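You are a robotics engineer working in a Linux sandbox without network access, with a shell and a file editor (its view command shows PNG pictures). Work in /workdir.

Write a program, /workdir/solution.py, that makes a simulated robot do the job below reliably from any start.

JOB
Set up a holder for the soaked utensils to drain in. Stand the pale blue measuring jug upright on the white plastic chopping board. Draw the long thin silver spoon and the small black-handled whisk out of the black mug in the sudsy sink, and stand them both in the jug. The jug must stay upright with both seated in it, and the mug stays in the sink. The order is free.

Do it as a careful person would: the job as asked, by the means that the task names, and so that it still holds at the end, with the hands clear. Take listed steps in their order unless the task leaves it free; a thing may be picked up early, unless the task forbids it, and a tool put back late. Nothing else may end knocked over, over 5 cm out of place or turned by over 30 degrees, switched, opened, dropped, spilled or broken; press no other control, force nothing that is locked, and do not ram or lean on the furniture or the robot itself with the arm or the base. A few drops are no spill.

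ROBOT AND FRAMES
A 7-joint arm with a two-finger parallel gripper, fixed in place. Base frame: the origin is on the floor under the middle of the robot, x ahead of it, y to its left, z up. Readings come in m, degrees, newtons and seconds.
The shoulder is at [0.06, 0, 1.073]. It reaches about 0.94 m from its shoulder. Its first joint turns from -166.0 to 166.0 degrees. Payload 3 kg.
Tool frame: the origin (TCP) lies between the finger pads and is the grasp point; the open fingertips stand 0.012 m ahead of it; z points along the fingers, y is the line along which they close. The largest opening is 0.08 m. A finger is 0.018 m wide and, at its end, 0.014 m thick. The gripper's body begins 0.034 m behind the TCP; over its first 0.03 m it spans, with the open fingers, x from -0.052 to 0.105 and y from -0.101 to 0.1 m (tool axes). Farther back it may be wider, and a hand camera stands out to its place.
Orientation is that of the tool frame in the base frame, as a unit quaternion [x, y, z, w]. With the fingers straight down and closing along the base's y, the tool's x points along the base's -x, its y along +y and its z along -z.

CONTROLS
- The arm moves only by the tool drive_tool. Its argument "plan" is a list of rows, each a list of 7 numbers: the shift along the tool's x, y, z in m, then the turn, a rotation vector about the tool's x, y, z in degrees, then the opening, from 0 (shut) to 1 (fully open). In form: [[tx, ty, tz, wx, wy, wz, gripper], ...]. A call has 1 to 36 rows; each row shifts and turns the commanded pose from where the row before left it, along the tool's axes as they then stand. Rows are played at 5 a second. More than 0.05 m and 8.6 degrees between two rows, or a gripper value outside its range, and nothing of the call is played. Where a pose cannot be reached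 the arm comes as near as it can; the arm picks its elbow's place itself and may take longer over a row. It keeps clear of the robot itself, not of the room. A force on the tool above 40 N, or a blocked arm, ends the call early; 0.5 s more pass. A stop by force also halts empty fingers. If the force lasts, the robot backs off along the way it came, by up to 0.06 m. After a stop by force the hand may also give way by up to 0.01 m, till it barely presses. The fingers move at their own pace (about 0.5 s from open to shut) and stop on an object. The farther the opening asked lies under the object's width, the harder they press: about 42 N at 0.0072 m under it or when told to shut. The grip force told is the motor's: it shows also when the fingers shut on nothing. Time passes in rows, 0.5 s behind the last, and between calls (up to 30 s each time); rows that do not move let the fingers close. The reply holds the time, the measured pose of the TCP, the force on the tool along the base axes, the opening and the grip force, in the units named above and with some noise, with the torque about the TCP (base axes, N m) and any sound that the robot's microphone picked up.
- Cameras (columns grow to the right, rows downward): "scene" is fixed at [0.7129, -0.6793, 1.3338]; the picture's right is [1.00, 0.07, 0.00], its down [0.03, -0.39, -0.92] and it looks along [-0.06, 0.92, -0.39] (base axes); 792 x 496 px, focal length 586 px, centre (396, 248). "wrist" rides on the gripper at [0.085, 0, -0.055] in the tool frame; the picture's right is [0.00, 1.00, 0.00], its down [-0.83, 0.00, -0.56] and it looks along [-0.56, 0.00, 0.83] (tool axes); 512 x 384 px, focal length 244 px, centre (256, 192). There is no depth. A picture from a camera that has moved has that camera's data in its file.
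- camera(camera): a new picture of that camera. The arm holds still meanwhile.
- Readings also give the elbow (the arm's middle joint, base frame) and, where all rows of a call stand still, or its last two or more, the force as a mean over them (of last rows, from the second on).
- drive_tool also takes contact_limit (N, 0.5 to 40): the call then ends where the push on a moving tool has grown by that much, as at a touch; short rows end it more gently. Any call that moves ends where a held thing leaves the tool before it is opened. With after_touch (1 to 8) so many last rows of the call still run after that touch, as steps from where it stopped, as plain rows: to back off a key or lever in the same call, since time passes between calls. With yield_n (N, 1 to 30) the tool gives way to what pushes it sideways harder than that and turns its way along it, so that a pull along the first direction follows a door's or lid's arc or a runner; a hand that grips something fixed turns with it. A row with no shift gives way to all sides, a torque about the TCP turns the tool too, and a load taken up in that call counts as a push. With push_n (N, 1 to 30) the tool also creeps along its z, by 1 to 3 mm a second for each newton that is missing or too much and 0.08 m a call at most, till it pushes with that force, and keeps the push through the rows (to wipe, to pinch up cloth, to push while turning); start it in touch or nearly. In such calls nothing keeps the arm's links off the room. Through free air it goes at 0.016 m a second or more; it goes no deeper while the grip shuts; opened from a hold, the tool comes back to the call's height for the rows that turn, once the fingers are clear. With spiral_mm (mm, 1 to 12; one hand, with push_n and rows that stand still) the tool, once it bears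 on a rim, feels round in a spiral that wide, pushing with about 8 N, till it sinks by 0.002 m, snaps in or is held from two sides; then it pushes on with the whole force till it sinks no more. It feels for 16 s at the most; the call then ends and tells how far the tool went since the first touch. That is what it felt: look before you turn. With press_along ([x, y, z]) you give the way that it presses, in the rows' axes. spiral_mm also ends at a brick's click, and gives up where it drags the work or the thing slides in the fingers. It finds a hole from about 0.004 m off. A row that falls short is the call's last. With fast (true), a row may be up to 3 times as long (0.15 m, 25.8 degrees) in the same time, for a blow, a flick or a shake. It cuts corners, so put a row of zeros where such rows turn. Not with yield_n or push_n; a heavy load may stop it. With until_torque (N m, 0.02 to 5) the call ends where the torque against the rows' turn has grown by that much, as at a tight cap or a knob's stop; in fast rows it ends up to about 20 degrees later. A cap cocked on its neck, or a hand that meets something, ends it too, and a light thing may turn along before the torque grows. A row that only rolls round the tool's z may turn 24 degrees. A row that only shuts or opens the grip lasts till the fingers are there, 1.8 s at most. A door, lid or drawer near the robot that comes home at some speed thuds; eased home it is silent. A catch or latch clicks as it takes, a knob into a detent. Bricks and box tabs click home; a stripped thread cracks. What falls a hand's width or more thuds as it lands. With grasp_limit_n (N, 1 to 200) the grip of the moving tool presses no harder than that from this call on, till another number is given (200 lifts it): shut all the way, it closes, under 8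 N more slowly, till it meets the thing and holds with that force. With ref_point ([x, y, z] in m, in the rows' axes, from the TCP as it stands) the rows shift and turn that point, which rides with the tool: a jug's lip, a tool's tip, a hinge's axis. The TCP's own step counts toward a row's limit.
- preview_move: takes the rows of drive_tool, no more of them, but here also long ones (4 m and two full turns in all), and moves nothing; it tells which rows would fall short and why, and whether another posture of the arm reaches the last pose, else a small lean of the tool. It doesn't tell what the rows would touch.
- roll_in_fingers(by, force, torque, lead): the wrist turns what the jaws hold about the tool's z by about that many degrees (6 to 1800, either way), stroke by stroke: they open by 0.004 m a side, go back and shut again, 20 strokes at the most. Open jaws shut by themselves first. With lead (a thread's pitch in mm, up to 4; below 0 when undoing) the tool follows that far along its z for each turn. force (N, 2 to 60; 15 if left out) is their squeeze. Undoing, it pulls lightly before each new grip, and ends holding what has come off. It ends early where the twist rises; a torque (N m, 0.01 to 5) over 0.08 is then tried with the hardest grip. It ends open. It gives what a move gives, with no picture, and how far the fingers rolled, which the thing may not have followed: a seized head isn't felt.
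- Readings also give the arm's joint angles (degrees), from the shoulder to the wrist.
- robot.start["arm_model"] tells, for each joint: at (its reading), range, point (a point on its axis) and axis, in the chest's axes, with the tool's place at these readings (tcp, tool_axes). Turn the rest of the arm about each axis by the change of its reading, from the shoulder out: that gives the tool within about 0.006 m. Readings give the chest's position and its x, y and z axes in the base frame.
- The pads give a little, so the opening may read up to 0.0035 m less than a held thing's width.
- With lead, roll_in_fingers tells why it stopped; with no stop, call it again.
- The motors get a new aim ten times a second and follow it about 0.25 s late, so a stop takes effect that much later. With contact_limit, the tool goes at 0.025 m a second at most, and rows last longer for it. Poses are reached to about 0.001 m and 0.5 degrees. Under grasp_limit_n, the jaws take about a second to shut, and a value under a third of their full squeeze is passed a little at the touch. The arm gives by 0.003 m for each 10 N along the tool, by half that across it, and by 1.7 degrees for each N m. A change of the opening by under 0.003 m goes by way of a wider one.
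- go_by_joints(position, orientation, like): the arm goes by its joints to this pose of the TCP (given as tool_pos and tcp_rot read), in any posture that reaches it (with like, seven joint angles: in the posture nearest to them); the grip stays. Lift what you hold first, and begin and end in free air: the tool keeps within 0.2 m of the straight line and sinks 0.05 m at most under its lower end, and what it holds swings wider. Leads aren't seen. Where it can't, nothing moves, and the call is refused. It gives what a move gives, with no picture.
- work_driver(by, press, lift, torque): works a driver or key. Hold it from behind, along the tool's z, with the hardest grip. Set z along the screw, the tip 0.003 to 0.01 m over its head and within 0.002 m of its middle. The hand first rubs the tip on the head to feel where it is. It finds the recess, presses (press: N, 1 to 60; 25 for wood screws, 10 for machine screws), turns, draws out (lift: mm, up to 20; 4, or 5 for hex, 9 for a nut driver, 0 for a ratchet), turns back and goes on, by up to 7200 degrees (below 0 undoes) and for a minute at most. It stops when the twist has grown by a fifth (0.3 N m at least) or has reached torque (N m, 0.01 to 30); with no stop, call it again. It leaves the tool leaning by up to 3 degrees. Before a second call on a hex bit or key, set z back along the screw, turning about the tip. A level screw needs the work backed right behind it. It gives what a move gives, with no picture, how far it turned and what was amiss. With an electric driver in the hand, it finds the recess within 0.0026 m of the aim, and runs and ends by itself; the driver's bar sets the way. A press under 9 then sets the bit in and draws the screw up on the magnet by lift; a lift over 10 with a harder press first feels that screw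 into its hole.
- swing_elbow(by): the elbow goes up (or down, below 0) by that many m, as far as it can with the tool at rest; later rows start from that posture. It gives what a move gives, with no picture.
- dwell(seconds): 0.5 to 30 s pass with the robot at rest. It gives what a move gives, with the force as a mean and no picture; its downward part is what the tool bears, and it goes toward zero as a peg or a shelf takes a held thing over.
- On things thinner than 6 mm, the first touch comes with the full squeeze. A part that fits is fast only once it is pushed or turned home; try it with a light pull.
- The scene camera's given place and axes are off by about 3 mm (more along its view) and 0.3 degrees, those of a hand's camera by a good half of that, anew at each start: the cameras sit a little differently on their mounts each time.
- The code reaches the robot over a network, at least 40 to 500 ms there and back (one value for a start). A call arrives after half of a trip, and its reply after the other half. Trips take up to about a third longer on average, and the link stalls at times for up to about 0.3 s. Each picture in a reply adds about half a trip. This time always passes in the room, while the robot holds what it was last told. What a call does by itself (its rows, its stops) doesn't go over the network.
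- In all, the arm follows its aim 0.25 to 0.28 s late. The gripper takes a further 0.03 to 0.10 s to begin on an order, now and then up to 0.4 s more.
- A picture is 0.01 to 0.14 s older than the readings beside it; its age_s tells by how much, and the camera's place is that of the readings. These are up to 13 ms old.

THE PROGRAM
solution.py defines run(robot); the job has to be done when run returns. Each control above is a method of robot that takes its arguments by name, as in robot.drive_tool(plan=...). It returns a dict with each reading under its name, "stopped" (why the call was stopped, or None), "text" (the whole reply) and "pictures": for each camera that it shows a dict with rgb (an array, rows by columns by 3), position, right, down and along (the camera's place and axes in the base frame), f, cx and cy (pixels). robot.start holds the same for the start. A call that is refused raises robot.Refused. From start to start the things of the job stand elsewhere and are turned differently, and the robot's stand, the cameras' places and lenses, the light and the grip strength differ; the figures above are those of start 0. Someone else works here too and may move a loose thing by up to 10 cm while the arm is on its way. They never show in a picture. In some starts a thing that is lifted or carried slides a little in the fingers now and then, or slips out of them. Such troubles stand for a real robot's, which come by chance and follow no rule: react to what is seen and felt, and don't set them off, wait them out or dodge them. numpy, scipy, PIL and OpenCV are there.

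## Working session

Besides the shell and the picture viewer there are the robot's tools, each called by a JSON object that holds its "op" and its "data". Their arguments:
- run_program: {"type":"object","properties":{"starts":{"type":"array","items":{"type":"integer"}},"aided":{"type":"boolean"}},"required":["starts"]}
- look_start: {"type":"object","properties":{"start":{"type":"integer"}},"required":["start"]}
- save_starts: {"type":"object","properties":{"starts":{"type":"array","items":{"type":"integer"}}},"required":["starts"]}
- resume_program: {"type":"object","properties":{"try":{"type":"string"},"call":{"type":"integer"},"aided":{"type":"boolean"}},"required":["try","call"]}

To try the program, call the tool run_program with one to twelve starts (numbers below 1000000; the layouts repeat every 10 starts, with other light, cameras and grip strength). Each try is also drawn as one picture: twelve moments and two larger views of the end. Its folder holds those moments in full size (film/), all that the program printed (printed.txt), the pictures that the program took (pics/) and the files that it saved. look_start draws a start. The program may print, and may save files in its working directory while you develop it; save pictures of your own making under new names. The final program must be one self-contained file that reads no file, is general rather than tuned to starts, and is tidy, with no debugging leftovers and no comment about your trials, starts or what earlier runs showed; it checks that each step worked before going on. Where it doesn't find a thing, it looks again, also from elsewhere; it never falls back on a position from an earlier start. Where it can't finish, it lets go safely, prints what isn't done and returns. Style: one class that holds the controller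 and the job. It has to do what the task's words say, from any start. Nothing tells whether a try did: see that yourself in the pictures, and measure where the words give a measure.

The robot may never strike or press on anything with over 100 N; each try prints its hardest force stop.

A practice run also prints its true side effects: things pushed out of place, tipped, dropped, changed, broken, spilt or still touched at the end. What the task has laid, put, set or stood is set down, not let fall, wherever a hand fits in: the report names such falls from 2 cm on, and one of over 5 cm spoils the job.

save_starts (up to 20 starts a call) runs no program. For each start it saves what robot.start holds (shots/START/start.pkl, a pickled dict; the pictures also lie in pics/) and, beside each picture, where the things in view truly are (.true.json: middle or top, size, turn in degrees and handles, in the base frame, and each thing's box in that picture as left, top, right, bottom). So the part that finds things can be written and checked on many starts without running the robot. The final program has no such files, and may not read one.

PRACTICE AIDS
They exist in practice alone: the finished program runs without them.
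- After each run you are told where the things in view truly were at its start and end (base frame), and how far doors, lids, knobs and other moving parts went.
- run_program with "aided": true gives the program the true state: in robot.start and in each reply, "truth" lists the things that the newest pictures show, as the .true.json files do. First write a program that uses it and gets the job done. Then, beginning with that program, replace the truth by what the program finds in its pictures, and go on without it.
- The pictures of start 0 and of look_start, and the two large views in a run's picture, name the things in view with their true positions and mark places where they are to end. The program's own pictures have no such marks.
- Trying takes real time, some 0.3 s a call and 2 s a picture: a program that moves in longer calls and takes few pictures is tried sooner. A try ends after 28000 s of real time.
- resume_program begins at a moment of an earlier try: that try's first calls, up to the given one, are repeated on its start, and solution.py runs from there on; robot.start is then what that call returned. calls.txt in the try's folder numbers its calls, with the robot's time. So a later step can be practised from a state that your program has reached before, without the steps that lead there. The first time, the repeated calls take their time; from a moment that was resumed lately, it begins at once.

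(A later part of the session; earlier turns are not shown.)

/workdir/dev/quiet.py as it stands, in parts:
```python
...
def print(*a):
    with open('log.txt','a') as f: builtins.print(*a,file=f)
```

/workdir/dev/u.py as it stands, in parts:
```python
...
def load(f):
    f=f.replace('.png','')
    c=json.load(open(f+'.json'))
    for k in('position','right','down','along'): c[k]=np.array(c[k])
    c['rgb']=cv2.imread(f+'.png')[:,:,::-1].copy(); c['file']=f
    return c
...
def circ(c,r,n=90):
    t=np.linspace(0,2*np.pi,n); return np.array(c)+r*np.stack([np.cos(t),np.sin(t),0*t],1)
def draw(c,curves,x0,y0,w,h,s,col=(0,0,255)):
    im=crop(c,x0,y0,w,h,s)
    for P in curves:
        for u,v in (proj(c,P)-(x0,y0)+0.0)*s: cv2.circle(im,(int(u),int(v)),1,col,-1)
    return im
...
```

View /workdir/dev/m1.png

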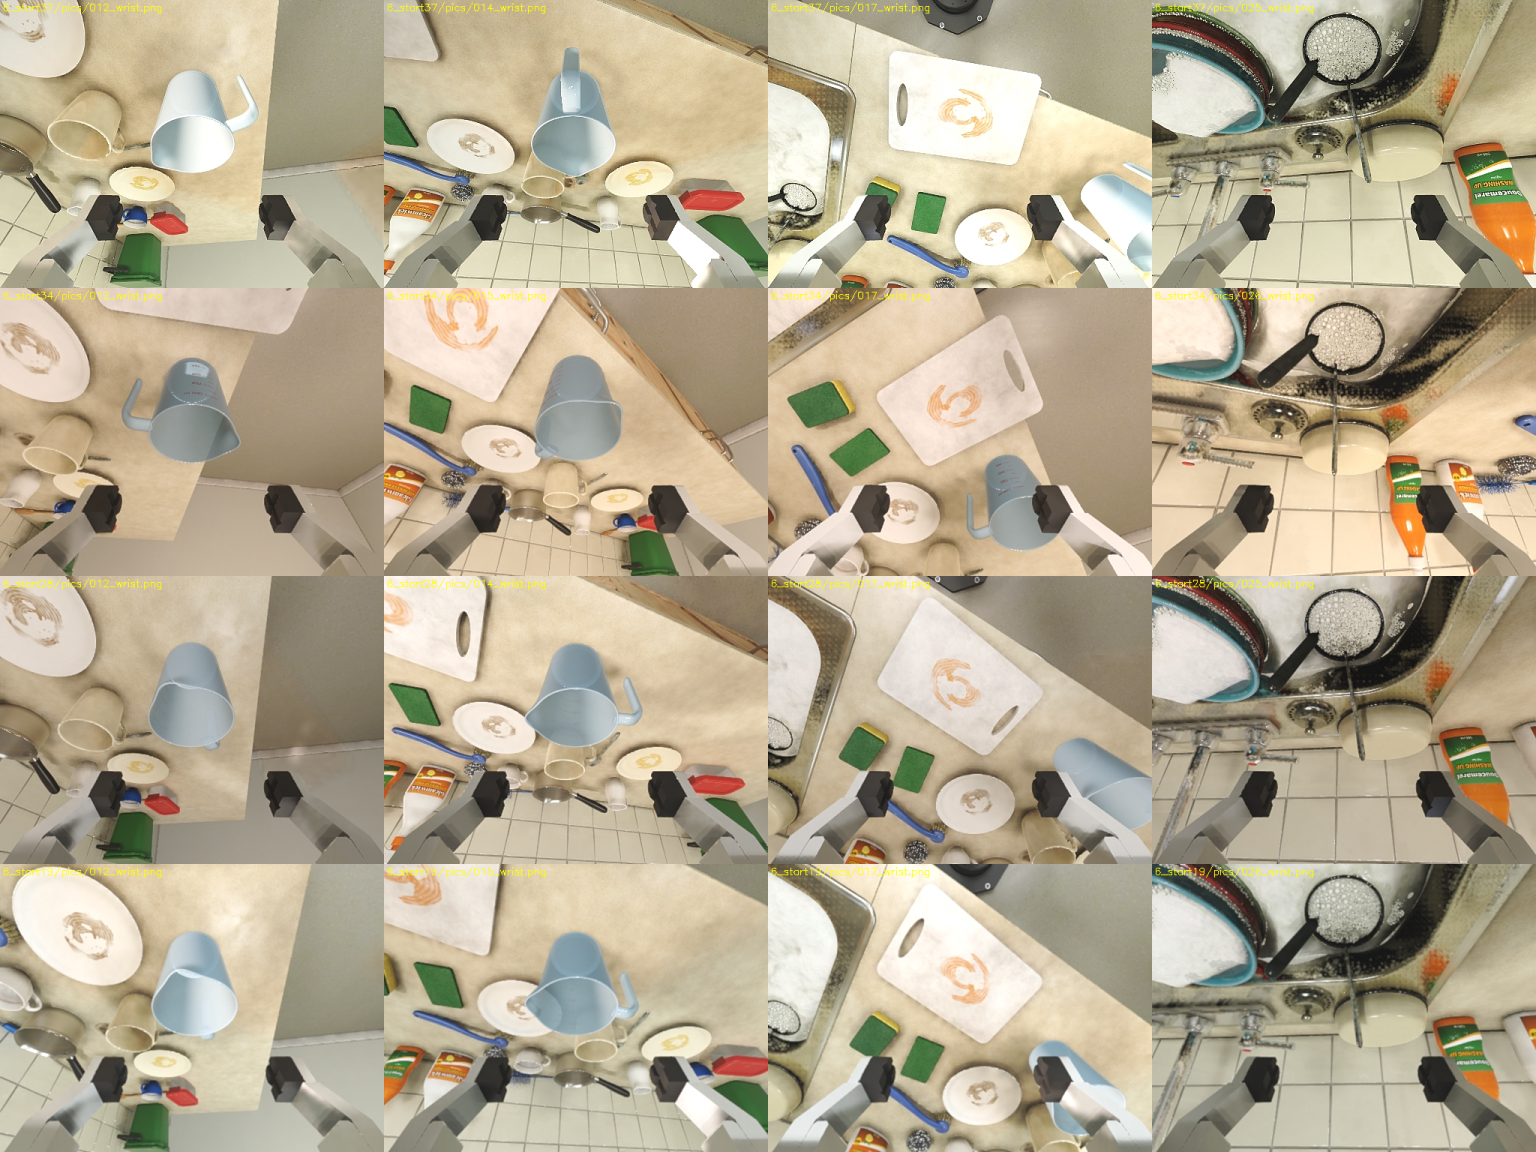

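```bash
cd /workdir/dev; cat > vis.py <<'E'
import cv2
import numpy as np
from scipy.spatial.transform import Rotation

UP = np.array([0.0, 0.0, 1.0])
COUNTER_Z = 0.900
BOARD_SIZE, BOARD_THICK = (0.28, 0.19), 0.011
JUG_FOOT_R, JUG_RIM_R, JUG_HEIGHT = 0.051, 0.060, 0.140
MUG_RIM_R, MUG_RIM_Z, MUG_DEPTH = 0.045, 0.847, 0.099
UTENSILS = {"whisk": {"length": 0.206, "radius": 0.008}, "spoon": {"length": 0.255, "radius": 0.003}}

def unit(v):
    v = np.asarray(v, float)
    return v / np.linalg.norm(v, axis=-1, keepdims=True)

def level(deg):
    a = np.radians(deg)
    return np.stack([np.cos(a), np.sin(a), np.zeros_like(a)], -1)

def project(view, points):
    d = (np.asarray(points, float) - view["position"]) @ view["axes"]
    depth = np.maximum(d[..., 2:], 1e-3)
    return d[..., :2] / depth * view["f"] + view["centre"], depth[..., 0]

def sample(image, uv):
    flat = np.clip(uv, -9, 9999).astype(np.float32).reshape(-1, 2)
    count = len(flat)
    grid = np.pad(flat, ((0, -count % 1024), (0, 0))).reshape(-1, 1024, 2)
    return cv2.remap(image, grid, None, cv2.INTER_LINEAR).reshape(-1)[:count].reshape(uv.shape[:-1])

def climb(score, start, steps, halvings=4):
    best, steps = np.array(start, float), np.diag(np.array(steps, float))
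    moves = [s * a for a in steps for s in (1, -1)]
    moves += [s * a + t * b for i, a in enumerate(steps) for b in steps[:i] for s in (1, -1) for t in (1, -1)]
    moves = np.array(moves)
    top = score(best)
    for _ in range(halvings + 1):
        for _ in range(12):
            scores = [score(best + m) for m in moves]
            if max(scores) <= top: break
            best, top = best + moves[np.argmax(scores)], max(scores)
        moves = moves / 2
    return best, top

def make_view(picture, hand=None):
    rgb = cv2.GaussianBlur(picture["rgb"].astype(np.float32), (0, 0), 0.6)
    red, green, blue = np.moveaxis(np.log(rgb + 12.0), 2, 0)
    view = {"position": np.array(picture["position"]), "f": picture["f"],
            "axes": np.stack([picture["right"], picture["down"], picture["along"]], 1),
            "centre": np.array([picture["cx"] - 0.5, picture["cy"] - 0.5])}
    free = np.ones(red.shape, np.float32)
    if hand is not None:
        pos, axes, opening = hand
        finger = [(x, opening / 2 + y, z) for x in (-0.012, 0.012)
                  for y, z in ((-0.001, 0.013), (0.016, 0.013), (-0.001, -0.010), (0.008, -0.040), (0.030, -0.024), (0.030, -0.040))]
        for side in (1, -1):
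            uv, _ = project(view, pos + (np.array(finger) * (1, side, 1)) @ axes.T)
            cv2.fillConvexPoly(free, cv2.convexHull(uv.astype(np.int32)), 0.0)
    seen = free > 0
    cool = blue - red
    cool -= np.median(cool[seen])
    teal = green - red; teal -= np.median(teal[seen])
    view["free"] = cv2.erode(free, np.ones((5, 5), np.uint8), borderValue=0)
    view["light"] = (red + green + blue) / 3
    view["light"] -= np.percentile(view["light"][seen], 75)
    view["cool"] = cool
    view["teal"] = teal
    view["pale"] = np.clip((cool - 0.12) / 0.22, 0, 1) * np.clip((0.95 - cool) / 0.15, 0, 1) * np.clip((0.55 - teal) / 0.1, 0, 1)
    return view
E
cat >> u.py <<'E'
from scipy.spatial.transform import Rotation as Rot
def handpose(c):
    A=np.stack([c['right'],c['down'],c['along']],1)
    Ac=np.array([[0,1,0],[-0.8269,0,-0.5622],[-0.5622,0,0.8269]]).T
    R=A@Ac.T
    return c['position']-R@np.array([0.085,0,-0.055]),R
def dirv(h): return np.array([np.cos(np.radians(h)),np.sin(np.radians(h)),0])
def truth(s):
    T={t['name']:t for t in json.load(open(f'/workdir/shots/{s%10}/pics/000_scene.true.json'))['things']}
    sp=T['long spoon']; rot=(sp['yaw']+158+180)%360-180
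    Z=Rot.from_euler('z',rot,degrees=True).as_matrix()
    W=lambda p:np.array(sp['centre'])+(np.array(p)-[0.907,-0.096,0.87])@Z.T
    Wi=lambda p:(np.array(p)-np.array(sp['centre']))@Z+[0.907,-0.096,0.87]
    j=T['measuring jug']; jug=np.array([*j['centre'][:2],0.9])-0.0148*dirv(j['yaw'])
    return dict(T=T,W=W,Wi=Wi,jug=jug,jyaw=j['yaw'],board=np.array(T['plastic board']['centre']),byaw=T['plastic board']['yaw'])
RUNS=[(int(d.split('start')[-1]),d) for d in sorted(glob.glob('/workdir/runs/00[56]_*'))]
def pics(d): return [load(f) for f in sorted(glob.glob(d+'/pics/*_wrist.png'))]
E
python3 - <<'E'
from u import *
from vis import *
ims=[]
for s,d in RUNS:
    P=pics(d); 
    for c in (P[4],P[6]):
        v=make_view(c,(*handpose(c),0.08))
        ims.append(np.dstack([v['pale']*255,np.clip(v['cool']*300+60,0,255),np.clip(v['cool']*300+60,0,255)])*(0.4+0.6*v['free'][...,None]))
M=np.vstack([np.hstack(ims[i:i+4]) for i in range(0,16,4)])
cv2.imwrite('m1.png',cv2.resize(M,None,fx=.6,fy=.6,interpolation=cv2.INTER_AREA).astype(np.uint8))

def outline(view,base,rf,rr,h,n=80):
    ring=level(np.arange(0,360,7.5))
    uv,_=project(view,base+np.vstack([ring*rf+UP*0.002,ring*rr+UP*h]))
    hull=cv2.convexHull(uv.astype(np.float32))[:,0].astype(float); hull=np.vstack([hull,hull[:1]])
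    s=np.r_[0,np.cumsum(np.linalg.norm(np.diff(hull,axis=0),axis=1))]
    t=np.linspace(0,s[-1],n,endpoint=False)
    p=np.stack([np.interp(t,s,hull[:,0]),np.interp(t,s,hull[:,1])],1)
    tan=unit(np.roll(p,-1,0)-np.roll(p,1,0)); nr=np.stack([tan[:,1],-tan[:,0]],1)
    return p,nr
for s,d in RUNS:
    P=pics(d);T=truth(s); V=[make_view(c,(*handpose(c),0.08)) for c in (P[4],P[5],P[6])]
    def sc(x):
        t=0
        for v in V:
            p,n=outline(v,np.array([x[0],x[1],0.9]),*x[2:])
            t+=np.mean(np.clip(sample(v['cool'],p-n*1.2)-sample(v['cool'],p+n*1.2),0,0.5)*sample(v['free'],p))
        return t
    b,t=climb(sc,[*T['jug'][:2],0.051,0.06,0.14],[0.002]*5,3)
    print(s,np.round(b[:2]-T['jug'][:2],4),np.round(b[2:],4),round(t,2))
E
```

```text
13 [-0.001  0.   ] [0.0497 0.0602 0.1453] 0.36
7 [-0.0015  0.0003] [0.05   0.06   0.1443] 0.43
12 [-0.0005 -0.0018] [0.051  0.0602 0.145 ] 0.52
19 [-0.002   0.0002] [0.05   0.0608 0.144 ] 0.45
26 [ 0.0005 -0.001 ] [0.0495 0.0598 0.1475] 0.38
28 [-0.0002  0.0013] [0.049  0.06   0.1468] 0.44
34 [-0.0003  0.0015] [0.049  0.0605 0.1473] 0.41
37 [-0.0005  0.0005] [0.0485 0.0595 0.1485] 0.46
```

View /workdir/dev/m1.png

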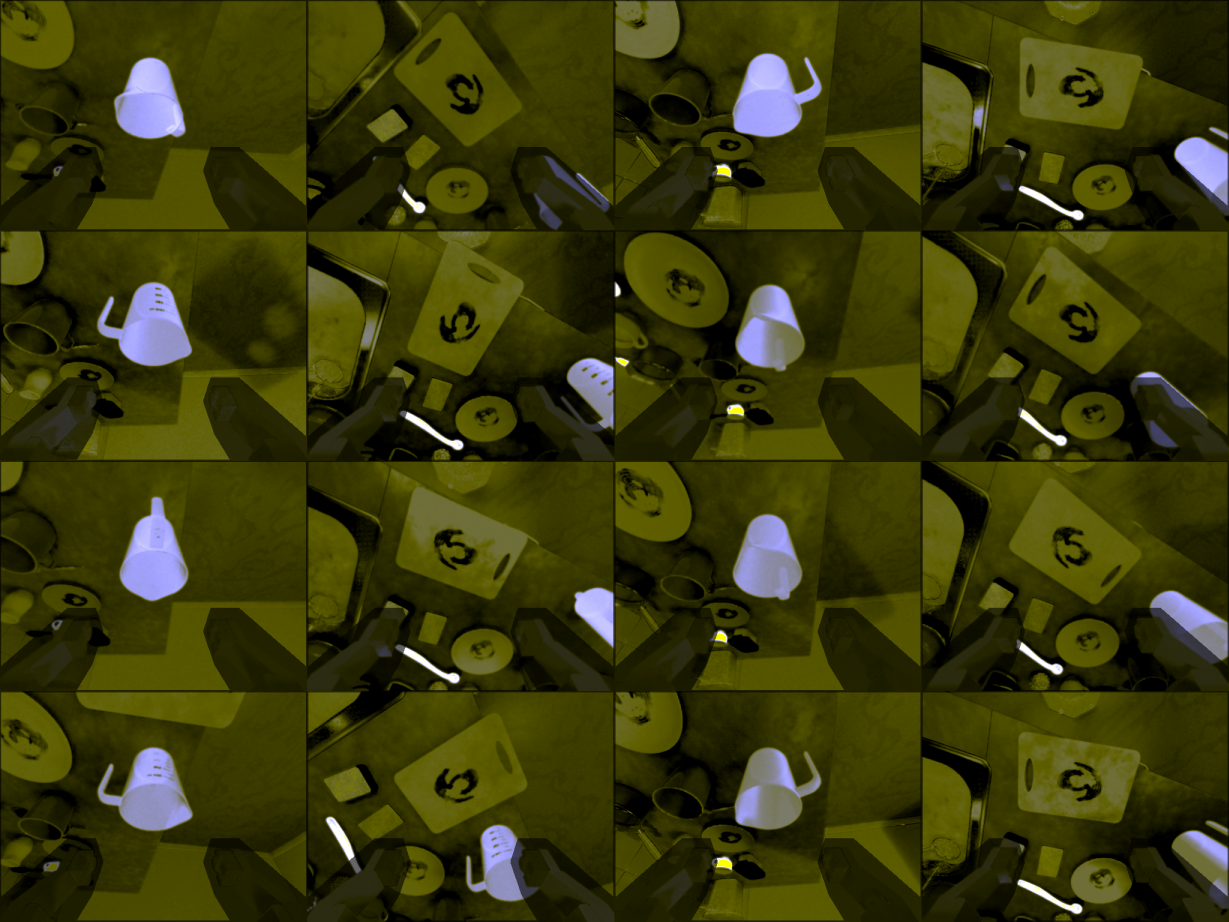

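```bash
cd /workdir/dev; sed -i 's/^JUG_FOOT_R, JUG_RIM_R, JUG_HEIGHT = .*/JUG_FOOT_R, JUG_RIM_R, JUG_HEIGHT = 0.050, 0.060, 0.145/' vis.py; cat > vis2.py <<'E'
from vis import *
SHOULDER=np.array([0.06,0,1.073])

def grid(centre, half, step):
    ticks = np.arange(-half, half + step / 2, step)
    x, y = np.meshgrid(ticks, ticks)
    return np.asarray(centre, float) + np.stack([x, y, 0 * x], -1)

def read(view, channel, points):
    uv, _ = project(view, points)
    return sample(view[channel], uv), sample(view["free"], uv)

def jug_outline(view, base, count=72):
    ring = level(np.arange(0, 360, 7.5))
    uv, _ = project(view, base + np.vstack([ring * JUG_FOOT_R + UP * 0.002, ring * JUG_RIM_R + UP * JUG_HEIGHT]))
    hull = cv2.convexHull(uv.astype(np.float32))[:, 0].astype(float)
    hull = np.vstack([hull, hull[:1]])
    run = np.r_[0, np.cumsum(np.linalg.norm(np.diff(hull, axis=0), axis=1))]
    at = np.linspace(0, run[-1], count, endpoint=False)
    edge = np.stack([np.interp(at, run, hull[:, 0]), np.interp(at, run, hull[:, 1])], 1)
    tangent = unit(np.roll(edge, -1, 0) - np.roll(edge, 1, 0))
    return edge, np.stack([tangent[:, 1], -tangent[:, 0]], 1)

def jug_edges(views, base, gap):
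    total = weight = 0.0
    for view in views:
        edge, out = jug_outline(view, base)
        free = sample(view["free"], edge - out * gap) * sample(view["free"], edge + out * gap)
        step = sample(view["cool"], edge - out * gap) - sample(view["cool"], edge + out * gap)
        total += np.sum(np.clip(step / 0.3, 0, 1) * free)
        weight += free.sum()
    return total / max(weight, 50.0)

def find_jug(views, around, half):
    bases = grid(around, half, 0.012).reshape(-1, 3)
    core = np.array([level(a) * r + UP * z for a in range(0, 360, 60) for r, z in ((0.035, 0.012), (0.04, 0.07), (0.045, 0.135))])
    total, weight = 0.0, 0.0
    for view in views:
        pale, free = read(view, "pale", bases[:, None] + core)
        total, weight = total + (pale * free).sum(1), weight + free.sum(1)
    fill = total / np.maximum(weight, 14.0)
    best = np.argsort(-fill)[:30]
    base = max(bases[best], key=lambda b: jug_edges(views, b, 7.0))
    for gap, step in ((5.0, 0.004), (1.6, 0.002)):
        xy, score = climb(lambda p: jug_edges(views, np.r_[p, around[2]], gap), base[:2], [step] * 2, 2)
        base = np.r_[xy, around[2]]
    yaws = np.arange(0, 360, 4.0)
    parts = np.array([(0.072, 0.125), (0.082, 0.124), (0.092, 0.116), (0.095, 0.10), (0.095, 0.08), (0.094, 0.06), (0.093, 0.045), (0.092, 0.03), (-0.066, 0.143), (-0.069, 0.144)])
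    points = base + level(yaws)[:, None] * parts[:, :1] + UP * parts[:, 1:]
    votes = 0.0
    for view in views:
        edge, out = jug_outline(view, base)
        uv, _ = project(view, points)
        beside = np.einsum("abkj,kj->abk", uv[:, :, None] - edge, out).max(2) > 2.5
        votes = votes + ((sample(view["pale"], uv) - 0.35) * sample(view["free"], uv) * beside).sum(1)
    votes = sum(np.roll(votes, k) for k in (-1, 0, 1))
    return {"base": base, "handle": yaws[np.argmax(votes)], "score": score, "fill": fill.max(), "votes": votes.max()}

def board_edges(views, centres, yaw, gap):
    along, across = level(yaw), level(yaw + 90.0)
    t = np.linspace(-0.8, 0.8, 10)[:, None]
    sides = [(along, across, *BOARD_SIZE), (-along, across, *BOARD_SIZE), (across, along, *BOARD_SIZE[::-1]), (-across, along, *BOARD_SIZE[::-1])]
    edge = np.array([n * a / 2 + t * s * b / 2 for n, s, a, b in sides]) + centres[:, None, None]
    out = np.array([n for n, *_ in sides])[:, None] * gap
    total = weight = 0.0
    for view in views:
        (inner, a), (outer, b) = read(view, "white", edge - out), read(view, "white", edge + out)
        total, weight = total + (np.clip((inner - outer) / 0.15, 0, 1) * a * b).sum(2), weight + (a * b).sum(2)
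    return np.exp(np.log(total / np.maximum(weight, 5.0) + 0.02).mean(1))

def find_board(views, around, half):
    for v in views: v["white"] = v["cool"] + 0.35 * v["light"]
    centres = grid(around, half, 0.014).reshape(-1, 3)
    face = np.array([level(a) * 0.082 for a in range(0, 360, 30)])
    total = weight = 0.0
    for view in views:
        white, free = read(view, "white", centres[:, None] + face)
        bright, _ = read(view, "light", centres[:, None] + face)
        total, weight = total + (((white > -0.02) & (bright > -0.3)) * free).sum(1), weight + free.sum(1)
    centres = centres[np.argsort(-total / np.maximum(weight, 8.0))[:1500]]
    yaws = np.arange(0, 180, 6.0)
    scores = np.array([board_edges(views, centres, yaw, 0.012) for yaw in yaws])
    fits=[]
    for _ in range(3):
        i, j = np.unravel_index(np.argmax(scores), scores.shape)
        pose = [*centres[j, :2], yaws[i]]
        scores[:, np.linalg.norm(centres - centres[j], axis=1) < 0.1] = 0
        for gap in (0.008, 0.005):
            pose, score = climb(lambda p: board_edges(views, np.array([[p[0], p[1], around[2]]]), p[2], gap)[0], pose, [0.004, 0.004, 2.0], 1)
        fits.append({"top": np.r_[pose[:2], around[2]], "yaw": pose[2], "score": score})
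    fits.sort(key=lambda f:-f["score"]); fits[0]["second"]=fits[1]["score"]
    return fits[0]

def mug_ring(views, centres, gap):
    ring = level(np.arange(0, 360, 15.0))
    total = weight = 0.0
    for view in views:
        (inner, a), (rim, _), (outer, b) = [read(view, "light", centres[:, None] + ring * (MUG_RIM_R + d)) for d in (-gap, 0, gap)]
        dark = np.clip((inner - rim) / 0.9, 0, 1) + np.clip((outer - rim) / 0.9, 0, 1)
        total, weight = total + (dark * (inner > -0.8) * a * b).sum(1) / 2, weight + (a * b).sum(1)
    return total / np.maximum(weight, 20.0)

def find_mug(views, around, half):
    best = None
    for group in [[v] for v in views]:
        centres = grid(around, half, 0.01).reshape(-1, 3)
        view=group[0]
        foam, free = read(view, "light", centres[:, None] + level(np.arange(0, 360, 60.0)) * 0.02)
        uv,_=project(view,centres[:, None] + level(np.arange(0, 360, 30.0)) * MUG_RIM_R)
        low=sample(cv2.erode(view["light"],np.ones((5,5),np.uint8)),uv)
        rough=np.where(free.min(1)>0.5,np.median(foam,1)-np.percentile(low,70,axis=1),-9)*(np.median(foam,1)>-0.7)
        centres=(centres[np.argsort(-rough)[:150]][:,None]+grid(np.zeros(3),0.0045,0.003).reshape(-1,3)).reshape(-1,3)
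        start = centres[np.argmax(mug_ring(group, centres, 0.009))]
        column = start + np.outer(np.arange(-0.02, 0.021, 0.004), unit(view["position"]-start))
        start = column[np.argmax(mug_ring(views, column, 0.009))]
        dims = 3 if len(views) > 1 else 2
        fit, score = climb(lambda p: mug_ring(views, np.r_[p, start[dims:]][None], 0.007)[0], start[:dims], [0.002] * dims, 2)
        if best is None or score > best["score"]:
            best = {"rim": np.r_[fit, start[dims:]], "score": score}
    return best

def rod_profile(views, name, origins, axes, spots, slack=0.0, radius=None):
    radius = radius or UTENSILS[name]["radius"]
    points = origins[:, None] + axes[:, None] * spots[:, None]
    total = weight = 0.0
    for view in views:
        uv, depth = project(view, points)
        run = unit(project(view, origins + axes * spots[-1])[0] - project(view, origins + axes * (spots[0] - 0.001))[0] + 1e-9)
        normal = np.stack([run[:, 1], -run[:, 0]], 1)[:, None]
        width = (view["f"] / depth)[..., None]
        inner, outer = normal * width * radius * 0.55, normal * (width * (radius + slack) + 2.0)
        free = sample(view["free"], uv + outer) * sample(view["free"], uv - outer)
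        left, right = sample(view["light"], uv + outer), sample(view["light"], uv - outer)
        a, b = sample(view["light"], uv + inner), sample(view["light"], uv - inner)
        if name == "whisk":
            core = np.maximum(a, b)
            fit = (np.clip((left - core) / 0.8, 0, 1) + np.clip((right - core) / 0.8, 0, 1) + 1) / 3 * np.clip((-0.6 - core) / 0.4, 0, 1)
        else:
            core = (a + b + sample(view["light"], uv)) / 3
            cool = sample(view["cool"], uv) - np.maximum(sample(view["cool"], uv + outer), sample(view["cool"], uv - outer))
            fit = np.clip((np.minimum(left, right) - core) / 0.6 + np.clip(cool, 0, 0.15) * 2, 0, 1)
        total, weight = total + fit * free, weight + free
    return total / np.maximum(weight, 0.7 * len(views))

def find_handle(views, name, rim):
    length, radius = UTENSILS[name]["length"], UTENSILS[name]["radius"]
    feet = grid(rim - UP * MUG_DEPTH, 0.036, 0.004).reshape(-1, 3)
    feet = feet[np.linalg.norm((feet - rim)[:, :2], axis=1) < 0.037]
    rests = rim + level(np.arange(0, 360, 4.0)) * (MUG_RIM_R - 0.002 - radius)
    origins = np.repeat(feet, len(rests), 0)
    axes = unit(np.tile(rests, (len(feet), 1)) - origins)
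    spots = np.linspace(MUG_DEPTH + 0.025, length - 0.012, 10)
    scores = rod_profile(views, name, origins, axes, spots, 0.002).mean(1)
    spots = np.linspace(MUG_DEPTH + 0.02, length - 0.012, 30)
    def line(p):
        low, high = np.r_[p[:2], rim[2]], np.r_[p[2:], rim[2] + 0.08]
        axis = unit(high - low)
        return low - axis * MUG_DEPTH / axis[2], axis
    def score(p):
        foot, axis = line(p)
        return rod_profile(views, name, foot[None], axis[None], spots).mean()
    fits = []
    for _ in range(3):
        k = np.argmax(scores)
        start = np.r_[(origins[k] + axes[k] / axes[k, 2] * MUG_DEPTH)[:2], (origins[k] + axes[k] / axes[k, 2] * (MUG_DEPTH + 0.08))[:2]]
        fits.append(climb(score, start, [0.002] * 4, 2))
        scores[np.linalg.norm(origins + axes * length - origins[k] - axes[k] * length, axis=1) < 0.02] = 0
    fits.sort(key=lambda f: -f[1])
    foot, axis = line(fits[0][0])
    ends = np.arange(length - 0.03, length + 0.03, 0.001)
    profile = rod_profile(views, name, foot[None], axis[None], ends)[0]
    end = ends[np.argmax(np.cumsum(profile - 0.5 * profile[:15].mean()))]
    rr=np.arange(0.002,0.011,0.0005)
    return {"foot": foot, "axis": axis, "tip": foot + axis * end, "score": fits[0][1], "end": end, "others":[round(f[1],2) for f in fits[1:]]}
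E
cat > t1.py <<'E'
from u import *
from vis2 import *
import time
np.set_printoptions(precision=4,suppress=True,linewidth=200)
for s,d in RUNS:
    P=pics(d);T=truth(s); V=[make_view(c,(*handpose(c),0.08)) for c in P]
    t=time.time()
    j=find_jug(V[1:4],np.array([0.3,0,0.9]),1.0); j2=find_jug(V[4:6],j['base'],0.15)
    t1=time.time()
    b=find_board(V[1:4],np.array([0.3,0,0.911]),0.9); b2=find_board(V[6:7],b['top'],0.15)
    t2=time.time()
    m=find_mug(V[1:4],np.array([0.3,0,0.847]),1.0); m2=find_mug(V[7:11],m['rim'],0.1)
    t3=time.time()
    print(s,'jug',(j['base']-T['jug'])[:2],round(j['score'],2),round(j['fill'],2),(j2['base']-T['jug'])[:2],round(j2['score'],2),(j['handle']-T['jyaw']+180)%360-180,(j2['handle']-T['jyaw']+180)%360-180,round(j2['votes'],1))
    print('  board',(b['top']-T['board'])[:2],round(b['score'],2),round(b['second'],2),(b2['top']-T['board'])[:2],round(b2['score'],2),(b2['yaw']-T['byaw']+90)%180-90)
    print('  mug',T['Wi'](m['rim']),round(m['score'],2),T['Wi'](m2['rim']),round(m2['score'],2))
    for n in UTENSILS:
        h=find_handle(V[7:11],n,m2['rim'])
        print('  ',n,T['Wi'](h['foot']),T['Wi'](h['tip']),round(h['end'],3),round(h['score'],2),*h['others'])
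    print('   t',np.round(np.diff([t,t1,t2,t3,time.time()]),1))
E
python3 t1.py
```

```text
13 jug [-0.0007  0.0011] 0.9 0.98 [-0.0012  0.0001] 0.74 2.0 2.0 18.0
  board [-0.002  0.   ] 1.01 0.59 [0. 0.] 1.01 1.0
  mug [ 0.8572 -0.0949  0.8542] 0.52 [ 0.8587 -0.095   0.8497] 0.78
   whisk [ 0.8824 -0.0911  0.7507] [ 0.854  -0.1727  0.9377] 0.206 0.93 0.93 0.92
   spoon [ 0.8662 -0.1022  0.7507] [ 0.7546 -0.132   0.9858] 0.262 0.41 0.33 0.2
   t [ 1.4  4.6  3.6 15.5]
7 jug [-0.0018 -0.    ] 0.81 0.98 [-0.0018  0.0005] 0.72 -2.0 -2.0 23.7
  board [-0.002  0.003] 1.01 0.53 [-0.004  0.001] 1.02 1.0
  mug [ 0.8505 -0.09    0.8569] 0.43 [ 0.8586 -0.0924  0.8494] 0.83
   whisk [ 0.8804 -0.0906  0.7504] [ 0.8566 -0.1705  0.9333] 0.201 0.91 0.91 0.71
   spoon [ 0.8758 -0.0668  0.7504] [ 0.7551 -0.0565  0.9928] 0.271 0.6 0.5 0.31
   t [ 1.3  4.9  4.1 15.5]
12 jug [-0.0007 -0.0023] 0.93 0.83 [-0.0007 -0.0023] 0.77 1.0 1.0 16.9
  board [-0.003 -0.004] 1.02 0.62 [-0.005  0.   ] 1.02 0.0
  mug [ 0.8561 -0.0954  0.852 ] 0.58 [ 0.8578 -0.0955  0.8497] 0.82
   whisk [ 0.88   -0.0933  0.7507] [ 0.854  -0.1718  0.935 ] 0.202 0.93 0.93 0.93
   spoon [ 0.874  -0.0654  0.7507] [ 0.7576 -0.0815  0.9657] 0.245 0.48 0.31 0.11
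   t [ 1.3  4.9  4.2 14.9]
19 jug [-0.002  -0.0002] 0.79 0.7 [-0.002  -0.0002] 0.73 -77.0 3.0 7.7
  board [-0.004  0.002] 1.02 0.38 [-0.004  0.002] 1.02 1.0
  mug [ 0.859  -0.091   0.8515] 0.45 [ 0.8599 -0.0918  0.8497] 0.72
   whisk [ 0.8839 -0.0897  0.7507] [ 0.8573 -0.17    0.9353] 0.203 0.92 0.92 0.76
   spoon [ 0.8634 -0.1059  0.7507] [ 0.9504 -0.0774  0.9866] 0.253 0.26 0.16 0.13
   t [ 1.1  4.4  3.8 12.8]
26 jug [-0.     -0.0003] 0.73 0.99 [ 0.0015 -0.0003] 0.62 2.0 2.0 22.0
  board [-0.001 -0.002] 1.02 0.53 [-0.001 -0.002] 1.02 1.0
  mug [ 0.8595 -0.0975  0.848 ] 0.4 [ 0.8567 -0.097   0.8522] 0.71
   whisk [ 0.8772 -0.0969  0.7532] [ 0.851  -0.1736  0.9426] 0.206 0.9 0.9 0.9
   spoon [ 0.8672 -0.097   0.7532] [ 0.949  -0.0839  0.987 ] 0.248 0.27 0.16 0.13
   t [ 1.3  4.5  4.8 13. ]
28 jug [0.0032 0.0014] 0.88 0.85 [0.0007 0.0014] 0.71 -1.0 -1.0 10.5
  board [0.001 0.   ] 1.02 0.48 [0.003 0.   ] 1.0 0.0
  mug [ 0.852  -0.0898  0.8635] 0.48 [ 0.8596 -0.0933  0.8518] 0.82
   whisk [ 0.8832 -0.0927  0.7528] [ 0.8555 -0.1695  0.9354] 0.2 0.93 0.93 0.92
   spoon [ 0.8753 -0.0667  0.7528] [ 0.7476 -0.0785  0.9893] 0.269 0.47 0.36 0.12
   t [ 1.2  4.6  4.5 16.3]
34 jug [0.0008 0.005 ] 0.78 0.87 [0.0003 0.0025] 0.57 -2.0 -2.0 9.9
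  board [0.003 0.004] 1.02 0.62 [-0.003  0.002] 1.0 0.0
  mug [ 0.8618 -0.0931  0.8513] 0.49 [ 0.8598 -0.0926  0.8493] 0.78
   whisk [ 0.8805 -0.0865  0.7503] [ 0.8567 -0.1721  0.9373] 0.207 0.91 0.91 0.9
   spoon [ 0.8571 -0.0603  0.7503] [ 0.7613 -0.1062  0.9777] 0.251 0.52 0.37 0.26
   t [ 1.3  4.6  4.4 13.6]
37 jug [0.0027 0.0005] 0.86 0.72 [0.0012 0.0005] 0.67 -2.0 2.0 7.7
  board [0.002 0.001] 1.01 0.51 [ 0.004 -0.001] 1.02 0.0
  mug [ 0.8587 -0.0901  0.8562] 0.53 [ 0.8599 -0.0936  0.8515] 0.91
   whisk [ 0.8769 -0.0882  0.7525] [ 0.8565 -0.1704  0.9392] 0.205 0.9 0.9 0.9
   spoon [ 0.878  -0.0623  0.7525] [ 0.7537 -0.0527  1.0088] 0.285 0.55 0.53 0.3
   t [ 1.1  4.3  4.2 13.6]
```

```bash
cd /workdir/dev; python3 - <<'E'
s=open('vis.py').read()
s=s.replace('''    view["cool"] = cool
''','''    view["cool"] = cool
    gx, gy = (cv2.Sobel(view["light"], cv2.CV_32F, *d) / 8 for d in ((1, 0), (0, 1)))
    xx, yy, xy = (cv2.GaussianBlur(g, (0, 0), 2.5) for g in (gx * gx, gy * gy, gx * gy))
    view["grain"] = ((xx - yy) / (xx + yy + 1e-4), 2 * xy / (xx + yy + 1e-4))
''')
open('vis.py','w').write(s)
s=open('vis2.py').read()
a=s.index('def rod_profile'); 
s=s[:a]+'''def rod_evidence(views, name, origins, axes, spots, slack=0.0, radius=None):
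    radius = radius or UTENSILS[name]["radius"]
    points = origins[:, None] + axes[:, None] * spots[:, None]
    fits, frees = [], []
    for view in views:
        uv, depth = project(view, points)
        run = unit(uv[:, -1] - uv[:, 0] + 1e-9)
        normal = np.stack([run[:, 1], -run[:, 0]], 1)[:, None]
        scale = (view["f"] / depth)[..., None]
        inner, outer = normal * scale * radius * 0.5, normal * (scale * (radius + slack) + 2.0)
        left, right, a, b = (sample(view["light"], uv + d) for d in (outer, -outer, inner, -inner))
        if name == "whisk":
            core = np.maximum(a, b)
            fit = (np.clip((left - core) / 0.8, 0, 1) + np.clip((right - core) / 0.8, 0, 1) + 1) / 3 * np.clip((-0.6 - core) / 0.4, 0, 1)
        else:
            core = (a + b + sample(view["light"], uv)) / 3
            cool = sample(view["cool"], uv) - np.maximum(sample(view["cool"], uv + outer), sample(view["cool"], uv - outer))
            stands_out = np.maximum(np.minimum(left, right) - core, 0.5 * (core - np.maximum(left, right)))
            nx, ny = normal[..., 0], normal[..., 1]
            aligned = sample(view["grain"][0], uv) * (nx * nx - ny * ny) + sample(view["grain"][1], uv) * 2 * nx * ny
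            fit = np.tanh(np.maximum(stands_out, 0) / 0.35 + np.clip(cool, 0, 0.15) * 3) * np.clip(aligned / 0.7, 0, 1)
        free = sample(view["free"], uv + outer) * sample(view["free"], uv - outer)
        fits.append(fit * free)
        frees.append(free)
    return np.array(fits), np.array(frees)

def rod_score(views, name, origins, axes, spots, slack=0.0, radius=None):
    fit, free = rod_evidence(views, name, origins, axes, spots, slack, radius)
    return np.exp(np.log((fit.sum(2) + 0.1 * (1 - free).sum(2)) / len(spots) + 0.03).mean(0))

def find_handle(views, name, rim):
    length, radius = UTENSILS[name]["length"], UTENSILS[name]["radius"]
    if name == "spoon":
        views = [dict(v, free=v["free"].copy()) for v in views]
        for v in views:
            uv, depth = project(v, rim + level(np.arange(0, 360, 10.0)) * MUG_RIM_R)
            cv2.polylines(v["free"], [np.rint(uv).astype(np.int32)], True, 0.0, int(0.014 * v["f"] / depth.mean()) + 1)
    feet = grid(rim - UP * MUG_DEPTH, 0.036, 0.004).reshape(-1, 3)
    feet = feet[np.linalg.norm((feet - rim)[:, :2], axis=1) < 0.037]
    rests = rim + level(np.arange(0, 360, 4.0)) * (MUG_RIM_R - 0.002 - radius)
    origins = np.repeat(feet, len(rests), 0)
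    axes = unit(np.tile(rests, (len(feet), 1)) - origins)
    keep = np.argsort(-rod_score(views, name, origins, axes, np.linspace(length - 0.06, length - 0.015, 3), 0.002))[:2000]
    origins, axes = origins[keep], axes[keep]
    spots = np.linspace(MUG_DEPTH + 0.022, length - 0.012, 24)
    scores = rod_score(views, name, origins, axes, spots, 0.001)
    def line(p):
        low, high = np.r_[p[:2], rim[2]], np.r_[p[2:], rim[2] + 0.08]
        axis = unit(high - low)
        return low - axis * MUG_DEPTH / axis[2], axis
    def score(p):
        foot, axis = line(p)
        return rod_score(views, name, foot[None], axis[None], spots)[0]
    fits = []
    for _ in range(2):
        k = np.argmax(scores)
        start = np.r_[(origins[k] + axes[k] / axes[k, 2] * MUG_DEPTH)[:2], (origins[k] + axes[k] / axes[k, 2] * (MUG_DEPTH + 0.08))[:2]]
        fits.append(climb(score, start, [0.002] * 4, 2))
        scores[np.linalg.norm(origins + axes * length - origins[k] - axes[k] * length, axis=1) < 0.03] = 0
    fits.sort(key=lambda f: -f[1])
    foot, axis = line(fits[0][0])
    ends = np.arange(length - 0.03, length + 0.03, 0.001)
    fit, free = rod_evidence(views, name, foot[None], axis[None], ends)
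    profile = fit[:, 0].sum(0) / np.maximum(free[:, 0].sum(0), 1)
    end = ends[np.argmax(np.cumsum(profile - 0.5 * profile[:15].mean()))]
    rr=np.arange(0.002,0.011,0.0005)
    best_r=rr[np.argmax([rod_score(views, name, foot[None], axis[None], spots,0,r)[0] for r in rr])]
    return {"foot": foot, "axis": axis, "tip": foot + axis * end, "score": fits[0][1], "end": end, "others":[round(f[1],2) for f in fits[1:]]+[best_r]}
'''
open('vis2.py','w').write(s)
E
cat > t2.py <<'E'
from u import *
from vis2 import *
import time
np.set_printoptions(precision=4,suppress=True,linewidth=200)
ims=[]
for s,d in RUNS:
    P=pics(d);T=truth(s); V=[make_view(c,(*handpose(c),0.08)) for c in P]
    m2=find_mug(V[7:11],T['W']([0.86,-0.094,0.85]),0.1)
    t=time.time();H=[]
    for n in UTENSILS:
        h=find_handle(V[7:11],n,m2['rim']);H.append(h)
        print(s,n,T['Wi'](h['foot']),T['Wi'](h['tip']),round(h['end'],3),round(h['score'],2),*h['others'],round(time.time()-t,1))
    if s in(13,34):
      for c in P[8:11]: ims.append(draw(c,[h['foot']+np.outer(np.arange(h['end'],0.1,-0.01),h['axis']) for h in H],130,0,230,260,2.2))
cv2.imwrite('m1.png',np.vstack([np.hstack(ims[:3]),np.hstack(ims[3:])]))
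E
python3 t2.py
```

```text
13 whisk [ 0.8575 -0.0801  0.751 ] [ 0.8598 -0.1735  0.9346] 0.206 0.95 0.58 0.0085 5.6
13 spoon [ 0.8681 -0.1059  0.751 ] [ 0.9461 -0.0819  0.9863] 0.249 0.47 0.22 0.003 9.3
7 whisk [ 0.866  -0.0788  0.75  ] [ 0.8604 -0.1711  0.9296] 0.202 0.93 0.74 0.0085 4.2
7 spoon [ 0.8734 -0.1066  0.75  ] [ 0.9448 -0.08    0.9849] 0.247 0.49 0.26 0.0035 8.9
12 whisk [ 0.8815 -0.0946  0.7505] [ 0.8539 -0.1718  0.9351] 0.202 0.96 0.75 0.008 3.3
12 spoon [ 0.8698 -0.108   0.7505] [ 0.945  -0.0831  0.9855] 0.248 0.47 0.24 0.003 7.7
19 whisk [ 0.884  -0.0899  0.7505] [ 0.8575 -0.1699  0.9352] 0.203 0.95 0.77 0.008 4.0
19 spoon [ 0.8644 -0.106   0.7505] [ 0.9474 -0.0783  0.9847] 0.25 0.42 0.16 0.0035 8.3
26 whisk [ 0.8631 -0.0829  0.7532] [ 0.8543 -0.1757  0.9403] 0.209 0.93 0.76 0.0085 3.3
26 spoon [ 0.8738 -0.1096  0.7532] [ 0.9458 -0.0838  0.9839] 0.243 0.51 0.5 0.003 10.9
28 whisk [ 0.8835 -0.0914  0.7529] [ 0.8554 -0.1696  0.9359] 0.201 0.96 0.75 0.008 3.6
28 spoon [ 0.8639 -0.1073  0.7529] [ 0.9461 -0.0803  0.9874] 0.25 0.52 0.24 0.003 7.0
34 whisk [ 0.8824 -0.0881  0.7505] [ 0.8562 -0.1721  0.9379] 0.207 0.94 0.92 0.0095 5.5
34 spoon [ 0.8635 -0.105   0.7505] [ 0.9492 -0.08    0.9862] 0.252 0.47 0.27 0.0025 8.8
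37 whisk [ 0.8786 -0.0863  0.7522] [ 0.8551 -0.1696  0.9403] 0.207 0.93 0.75 0.008 3.7
37 spoon [ 0.8694 -0.1079  0.7522] [ 0.9431 -0.0803  0.9874] 0.248 0.45 0.27 0.0035 7.9
```

View /workdir/dev/m1.png

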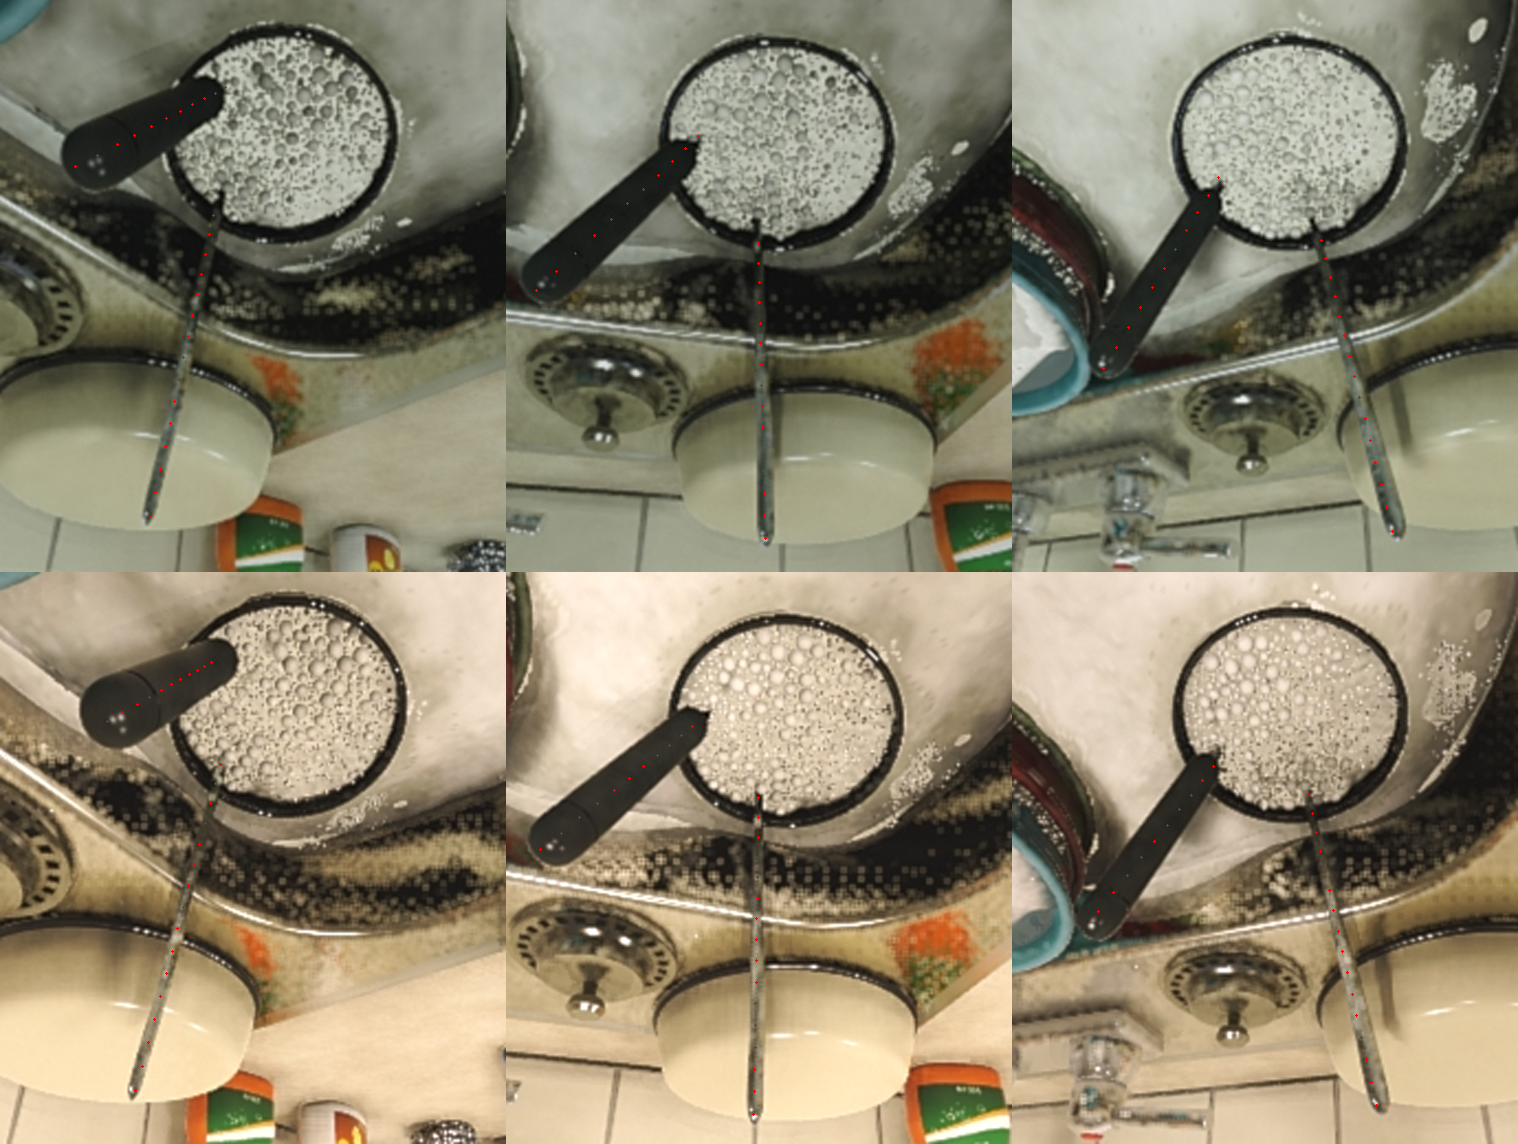

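```bash
cd /workdir/dev; cat > clear.py <<'E'
from u import *
from vis import *
from scipy.spatial import cKDTree as KD
def box(x,y,z,st=0.004):
    g=[np.linspace(a,b,max(2,int(abs(b-a)/st)+1)) for a,b in(x,y,z)]
    return np.stack(np.meshgrid(*g),-1).reshape(-1,3)
def hand(w):
    f=np.vstack([box((-.009,.009),(w/2,w/2+.014),(-.008,.012),.003),box((-.011,.011),(w/2+.008,w/2+.027),(-.034,-.018))])
    f=np.vstack([f,f*(1,-1,1)])
    b=np.vstack([box((-.019,.019),(-.101,.101),(-.034,-.05),.007),box((-.032,.032),(-.101,.101),(-.05,-.1),.009),box((.075,.11),(-.016,.016),(-.04,-.078),.009),box((-.052,-.03),(-.045,.045),(-.045,-.08),.009)])
    return f,b
bowl=KD(circ([0.841,-0.265,0.906],0.070,300))
sp=KD(np.array([0.866,-0.104,0.748])+np.outer(np.linspace(0.1,0.255,60),unit([0.345,0.1,0.933])))
def reach(p,R,S):
    C=p-0.207*R[:,2]; h=(S-C)@R[:,2]; rho=np.linalg.norm(S-C-h*R[:,2]); return np.hypot(h,rho-0.088)
foot=np.array([0.868,-0.086,0.751]); tip=np.array([0.858,-0.171,0.938]); a=unit(tip-foot)
T=truth(7); S7=T['Wi']([0.06,0,1.073])
e1=unit(np.cross(a,[0,-1,0]))*-1; e1*=np.sign(e1[0]); e2=np.cross(a,e1)
for s0 in(0.018,0.024):
  for phi in (20,30,40,50,60,70):
    out=[]
    for psi in (30,40,50,60,70):
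        c=e1*np.cos(np.radians(phi))+e2*np.sin(np.radians(phi)); b=np.cross(c,a); b*=np.sign(b[0])
        z=-a*np.cos(np.radians(psi))+b*np.sin(np.radians(psi)); R=np.stack([np.cross(c,z),c,z],1)
        if R[:,0]@a>0: R=R*(-1,-1,1)
        p=tip-a*s0; f,bd=hand(0.034); F=p+f@R.T; Bd=p+bd@R.T
        out.append('%2.0f %2.0f %2.0f z%3.0f r%3.0f'%(1e3*(bowl.query(F)[0].min()-.002),1e3*(bowl.query(Bd)[0].min()-.002),1e3*(sp.query(Bd)[0].min()-.003),Bd[:,2].min()*1e3,1e3*reach(p,R,S7)))
    print(s0,phi,' | '.join(out))
E
python3 clear.py
```

```text
0.018 20 11 37 24 z933 r723 |  9 41 18 z923 r706 |  8 45 13 z903 r692 |  8 48  9 z883 r682 | 10 50  7 z865 r676
0.018 30  7 26 26 z925 r711 |  5 30 23 z918 r691 |  4 34 19 z898 r676 |  5 37 16 z879 r665 |  6 39 13 z861 r658
0.018 40  4 17 35 z918 r701 |  3 18 34 z911 r680 |  2 20 33 z892 r664 |  2 23 31 z874 r653 |  3 25 30 z856 r648
0.018 50  3  8 42 z912 r694 |  2  7 44 z904 r672 |  0  7 45 z886 r656 |  1  7 47 z868 r647 |  2  9 47 z851 r644
0.018 60  2  1 50 z906 r691 |  1 -0 55 z897 r668 |  0 -1 59 z878 r652 |  1  1 62 z861 r645 |  1  0 64 z846 r646
0.018 70  2  2 64 z902 r690 |  2  2 69 z889 r667 |  1 -0 74 z871 r651 |  1 -1 78 z855 r645 | -1 -1 82 z840 r647
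0.024 20 14 32 21 z927 r722 | 12 37 15 z917 r705 | 10 41 11 z897 r692 |  9 45  8 z878 r682 |  9 48  4 z859 r676
0.024 30 10 22 23 z920 r710 |  9 26 19 z912 r690 |  7 30 16 z892 r675 |  5 33 13 z873 r665 |  5 37 11 z855 r659
0.024 40  7 12 31 z913 r701 |  6 14 30 z906 r679 |  5 17 30 z887 r664 |  3 20 29 z868 r653 |  2 23 28 z851 r648
0.024 50  4  2 39 z906 r694 |  4  3 41 z899 r672 |  3  3 43 z880 r656 |  2  4 44 z862 r647 |  1  7 45 z846 r645
0.024 60  3 -0 47 z901 r690 |  3 -2 52 z891 r667 |  2 -0 56 z873 r652 |  2 -1 60 z856 r645 |  1 -1 62 z841 r646
0.024 70  1 -0 61 z896 r689 | -1  1 67 z883 r666 | -1 -1 72 z866 r651 | -1 -0 76 z849 r645 | -0  0 80 z835 r648
```

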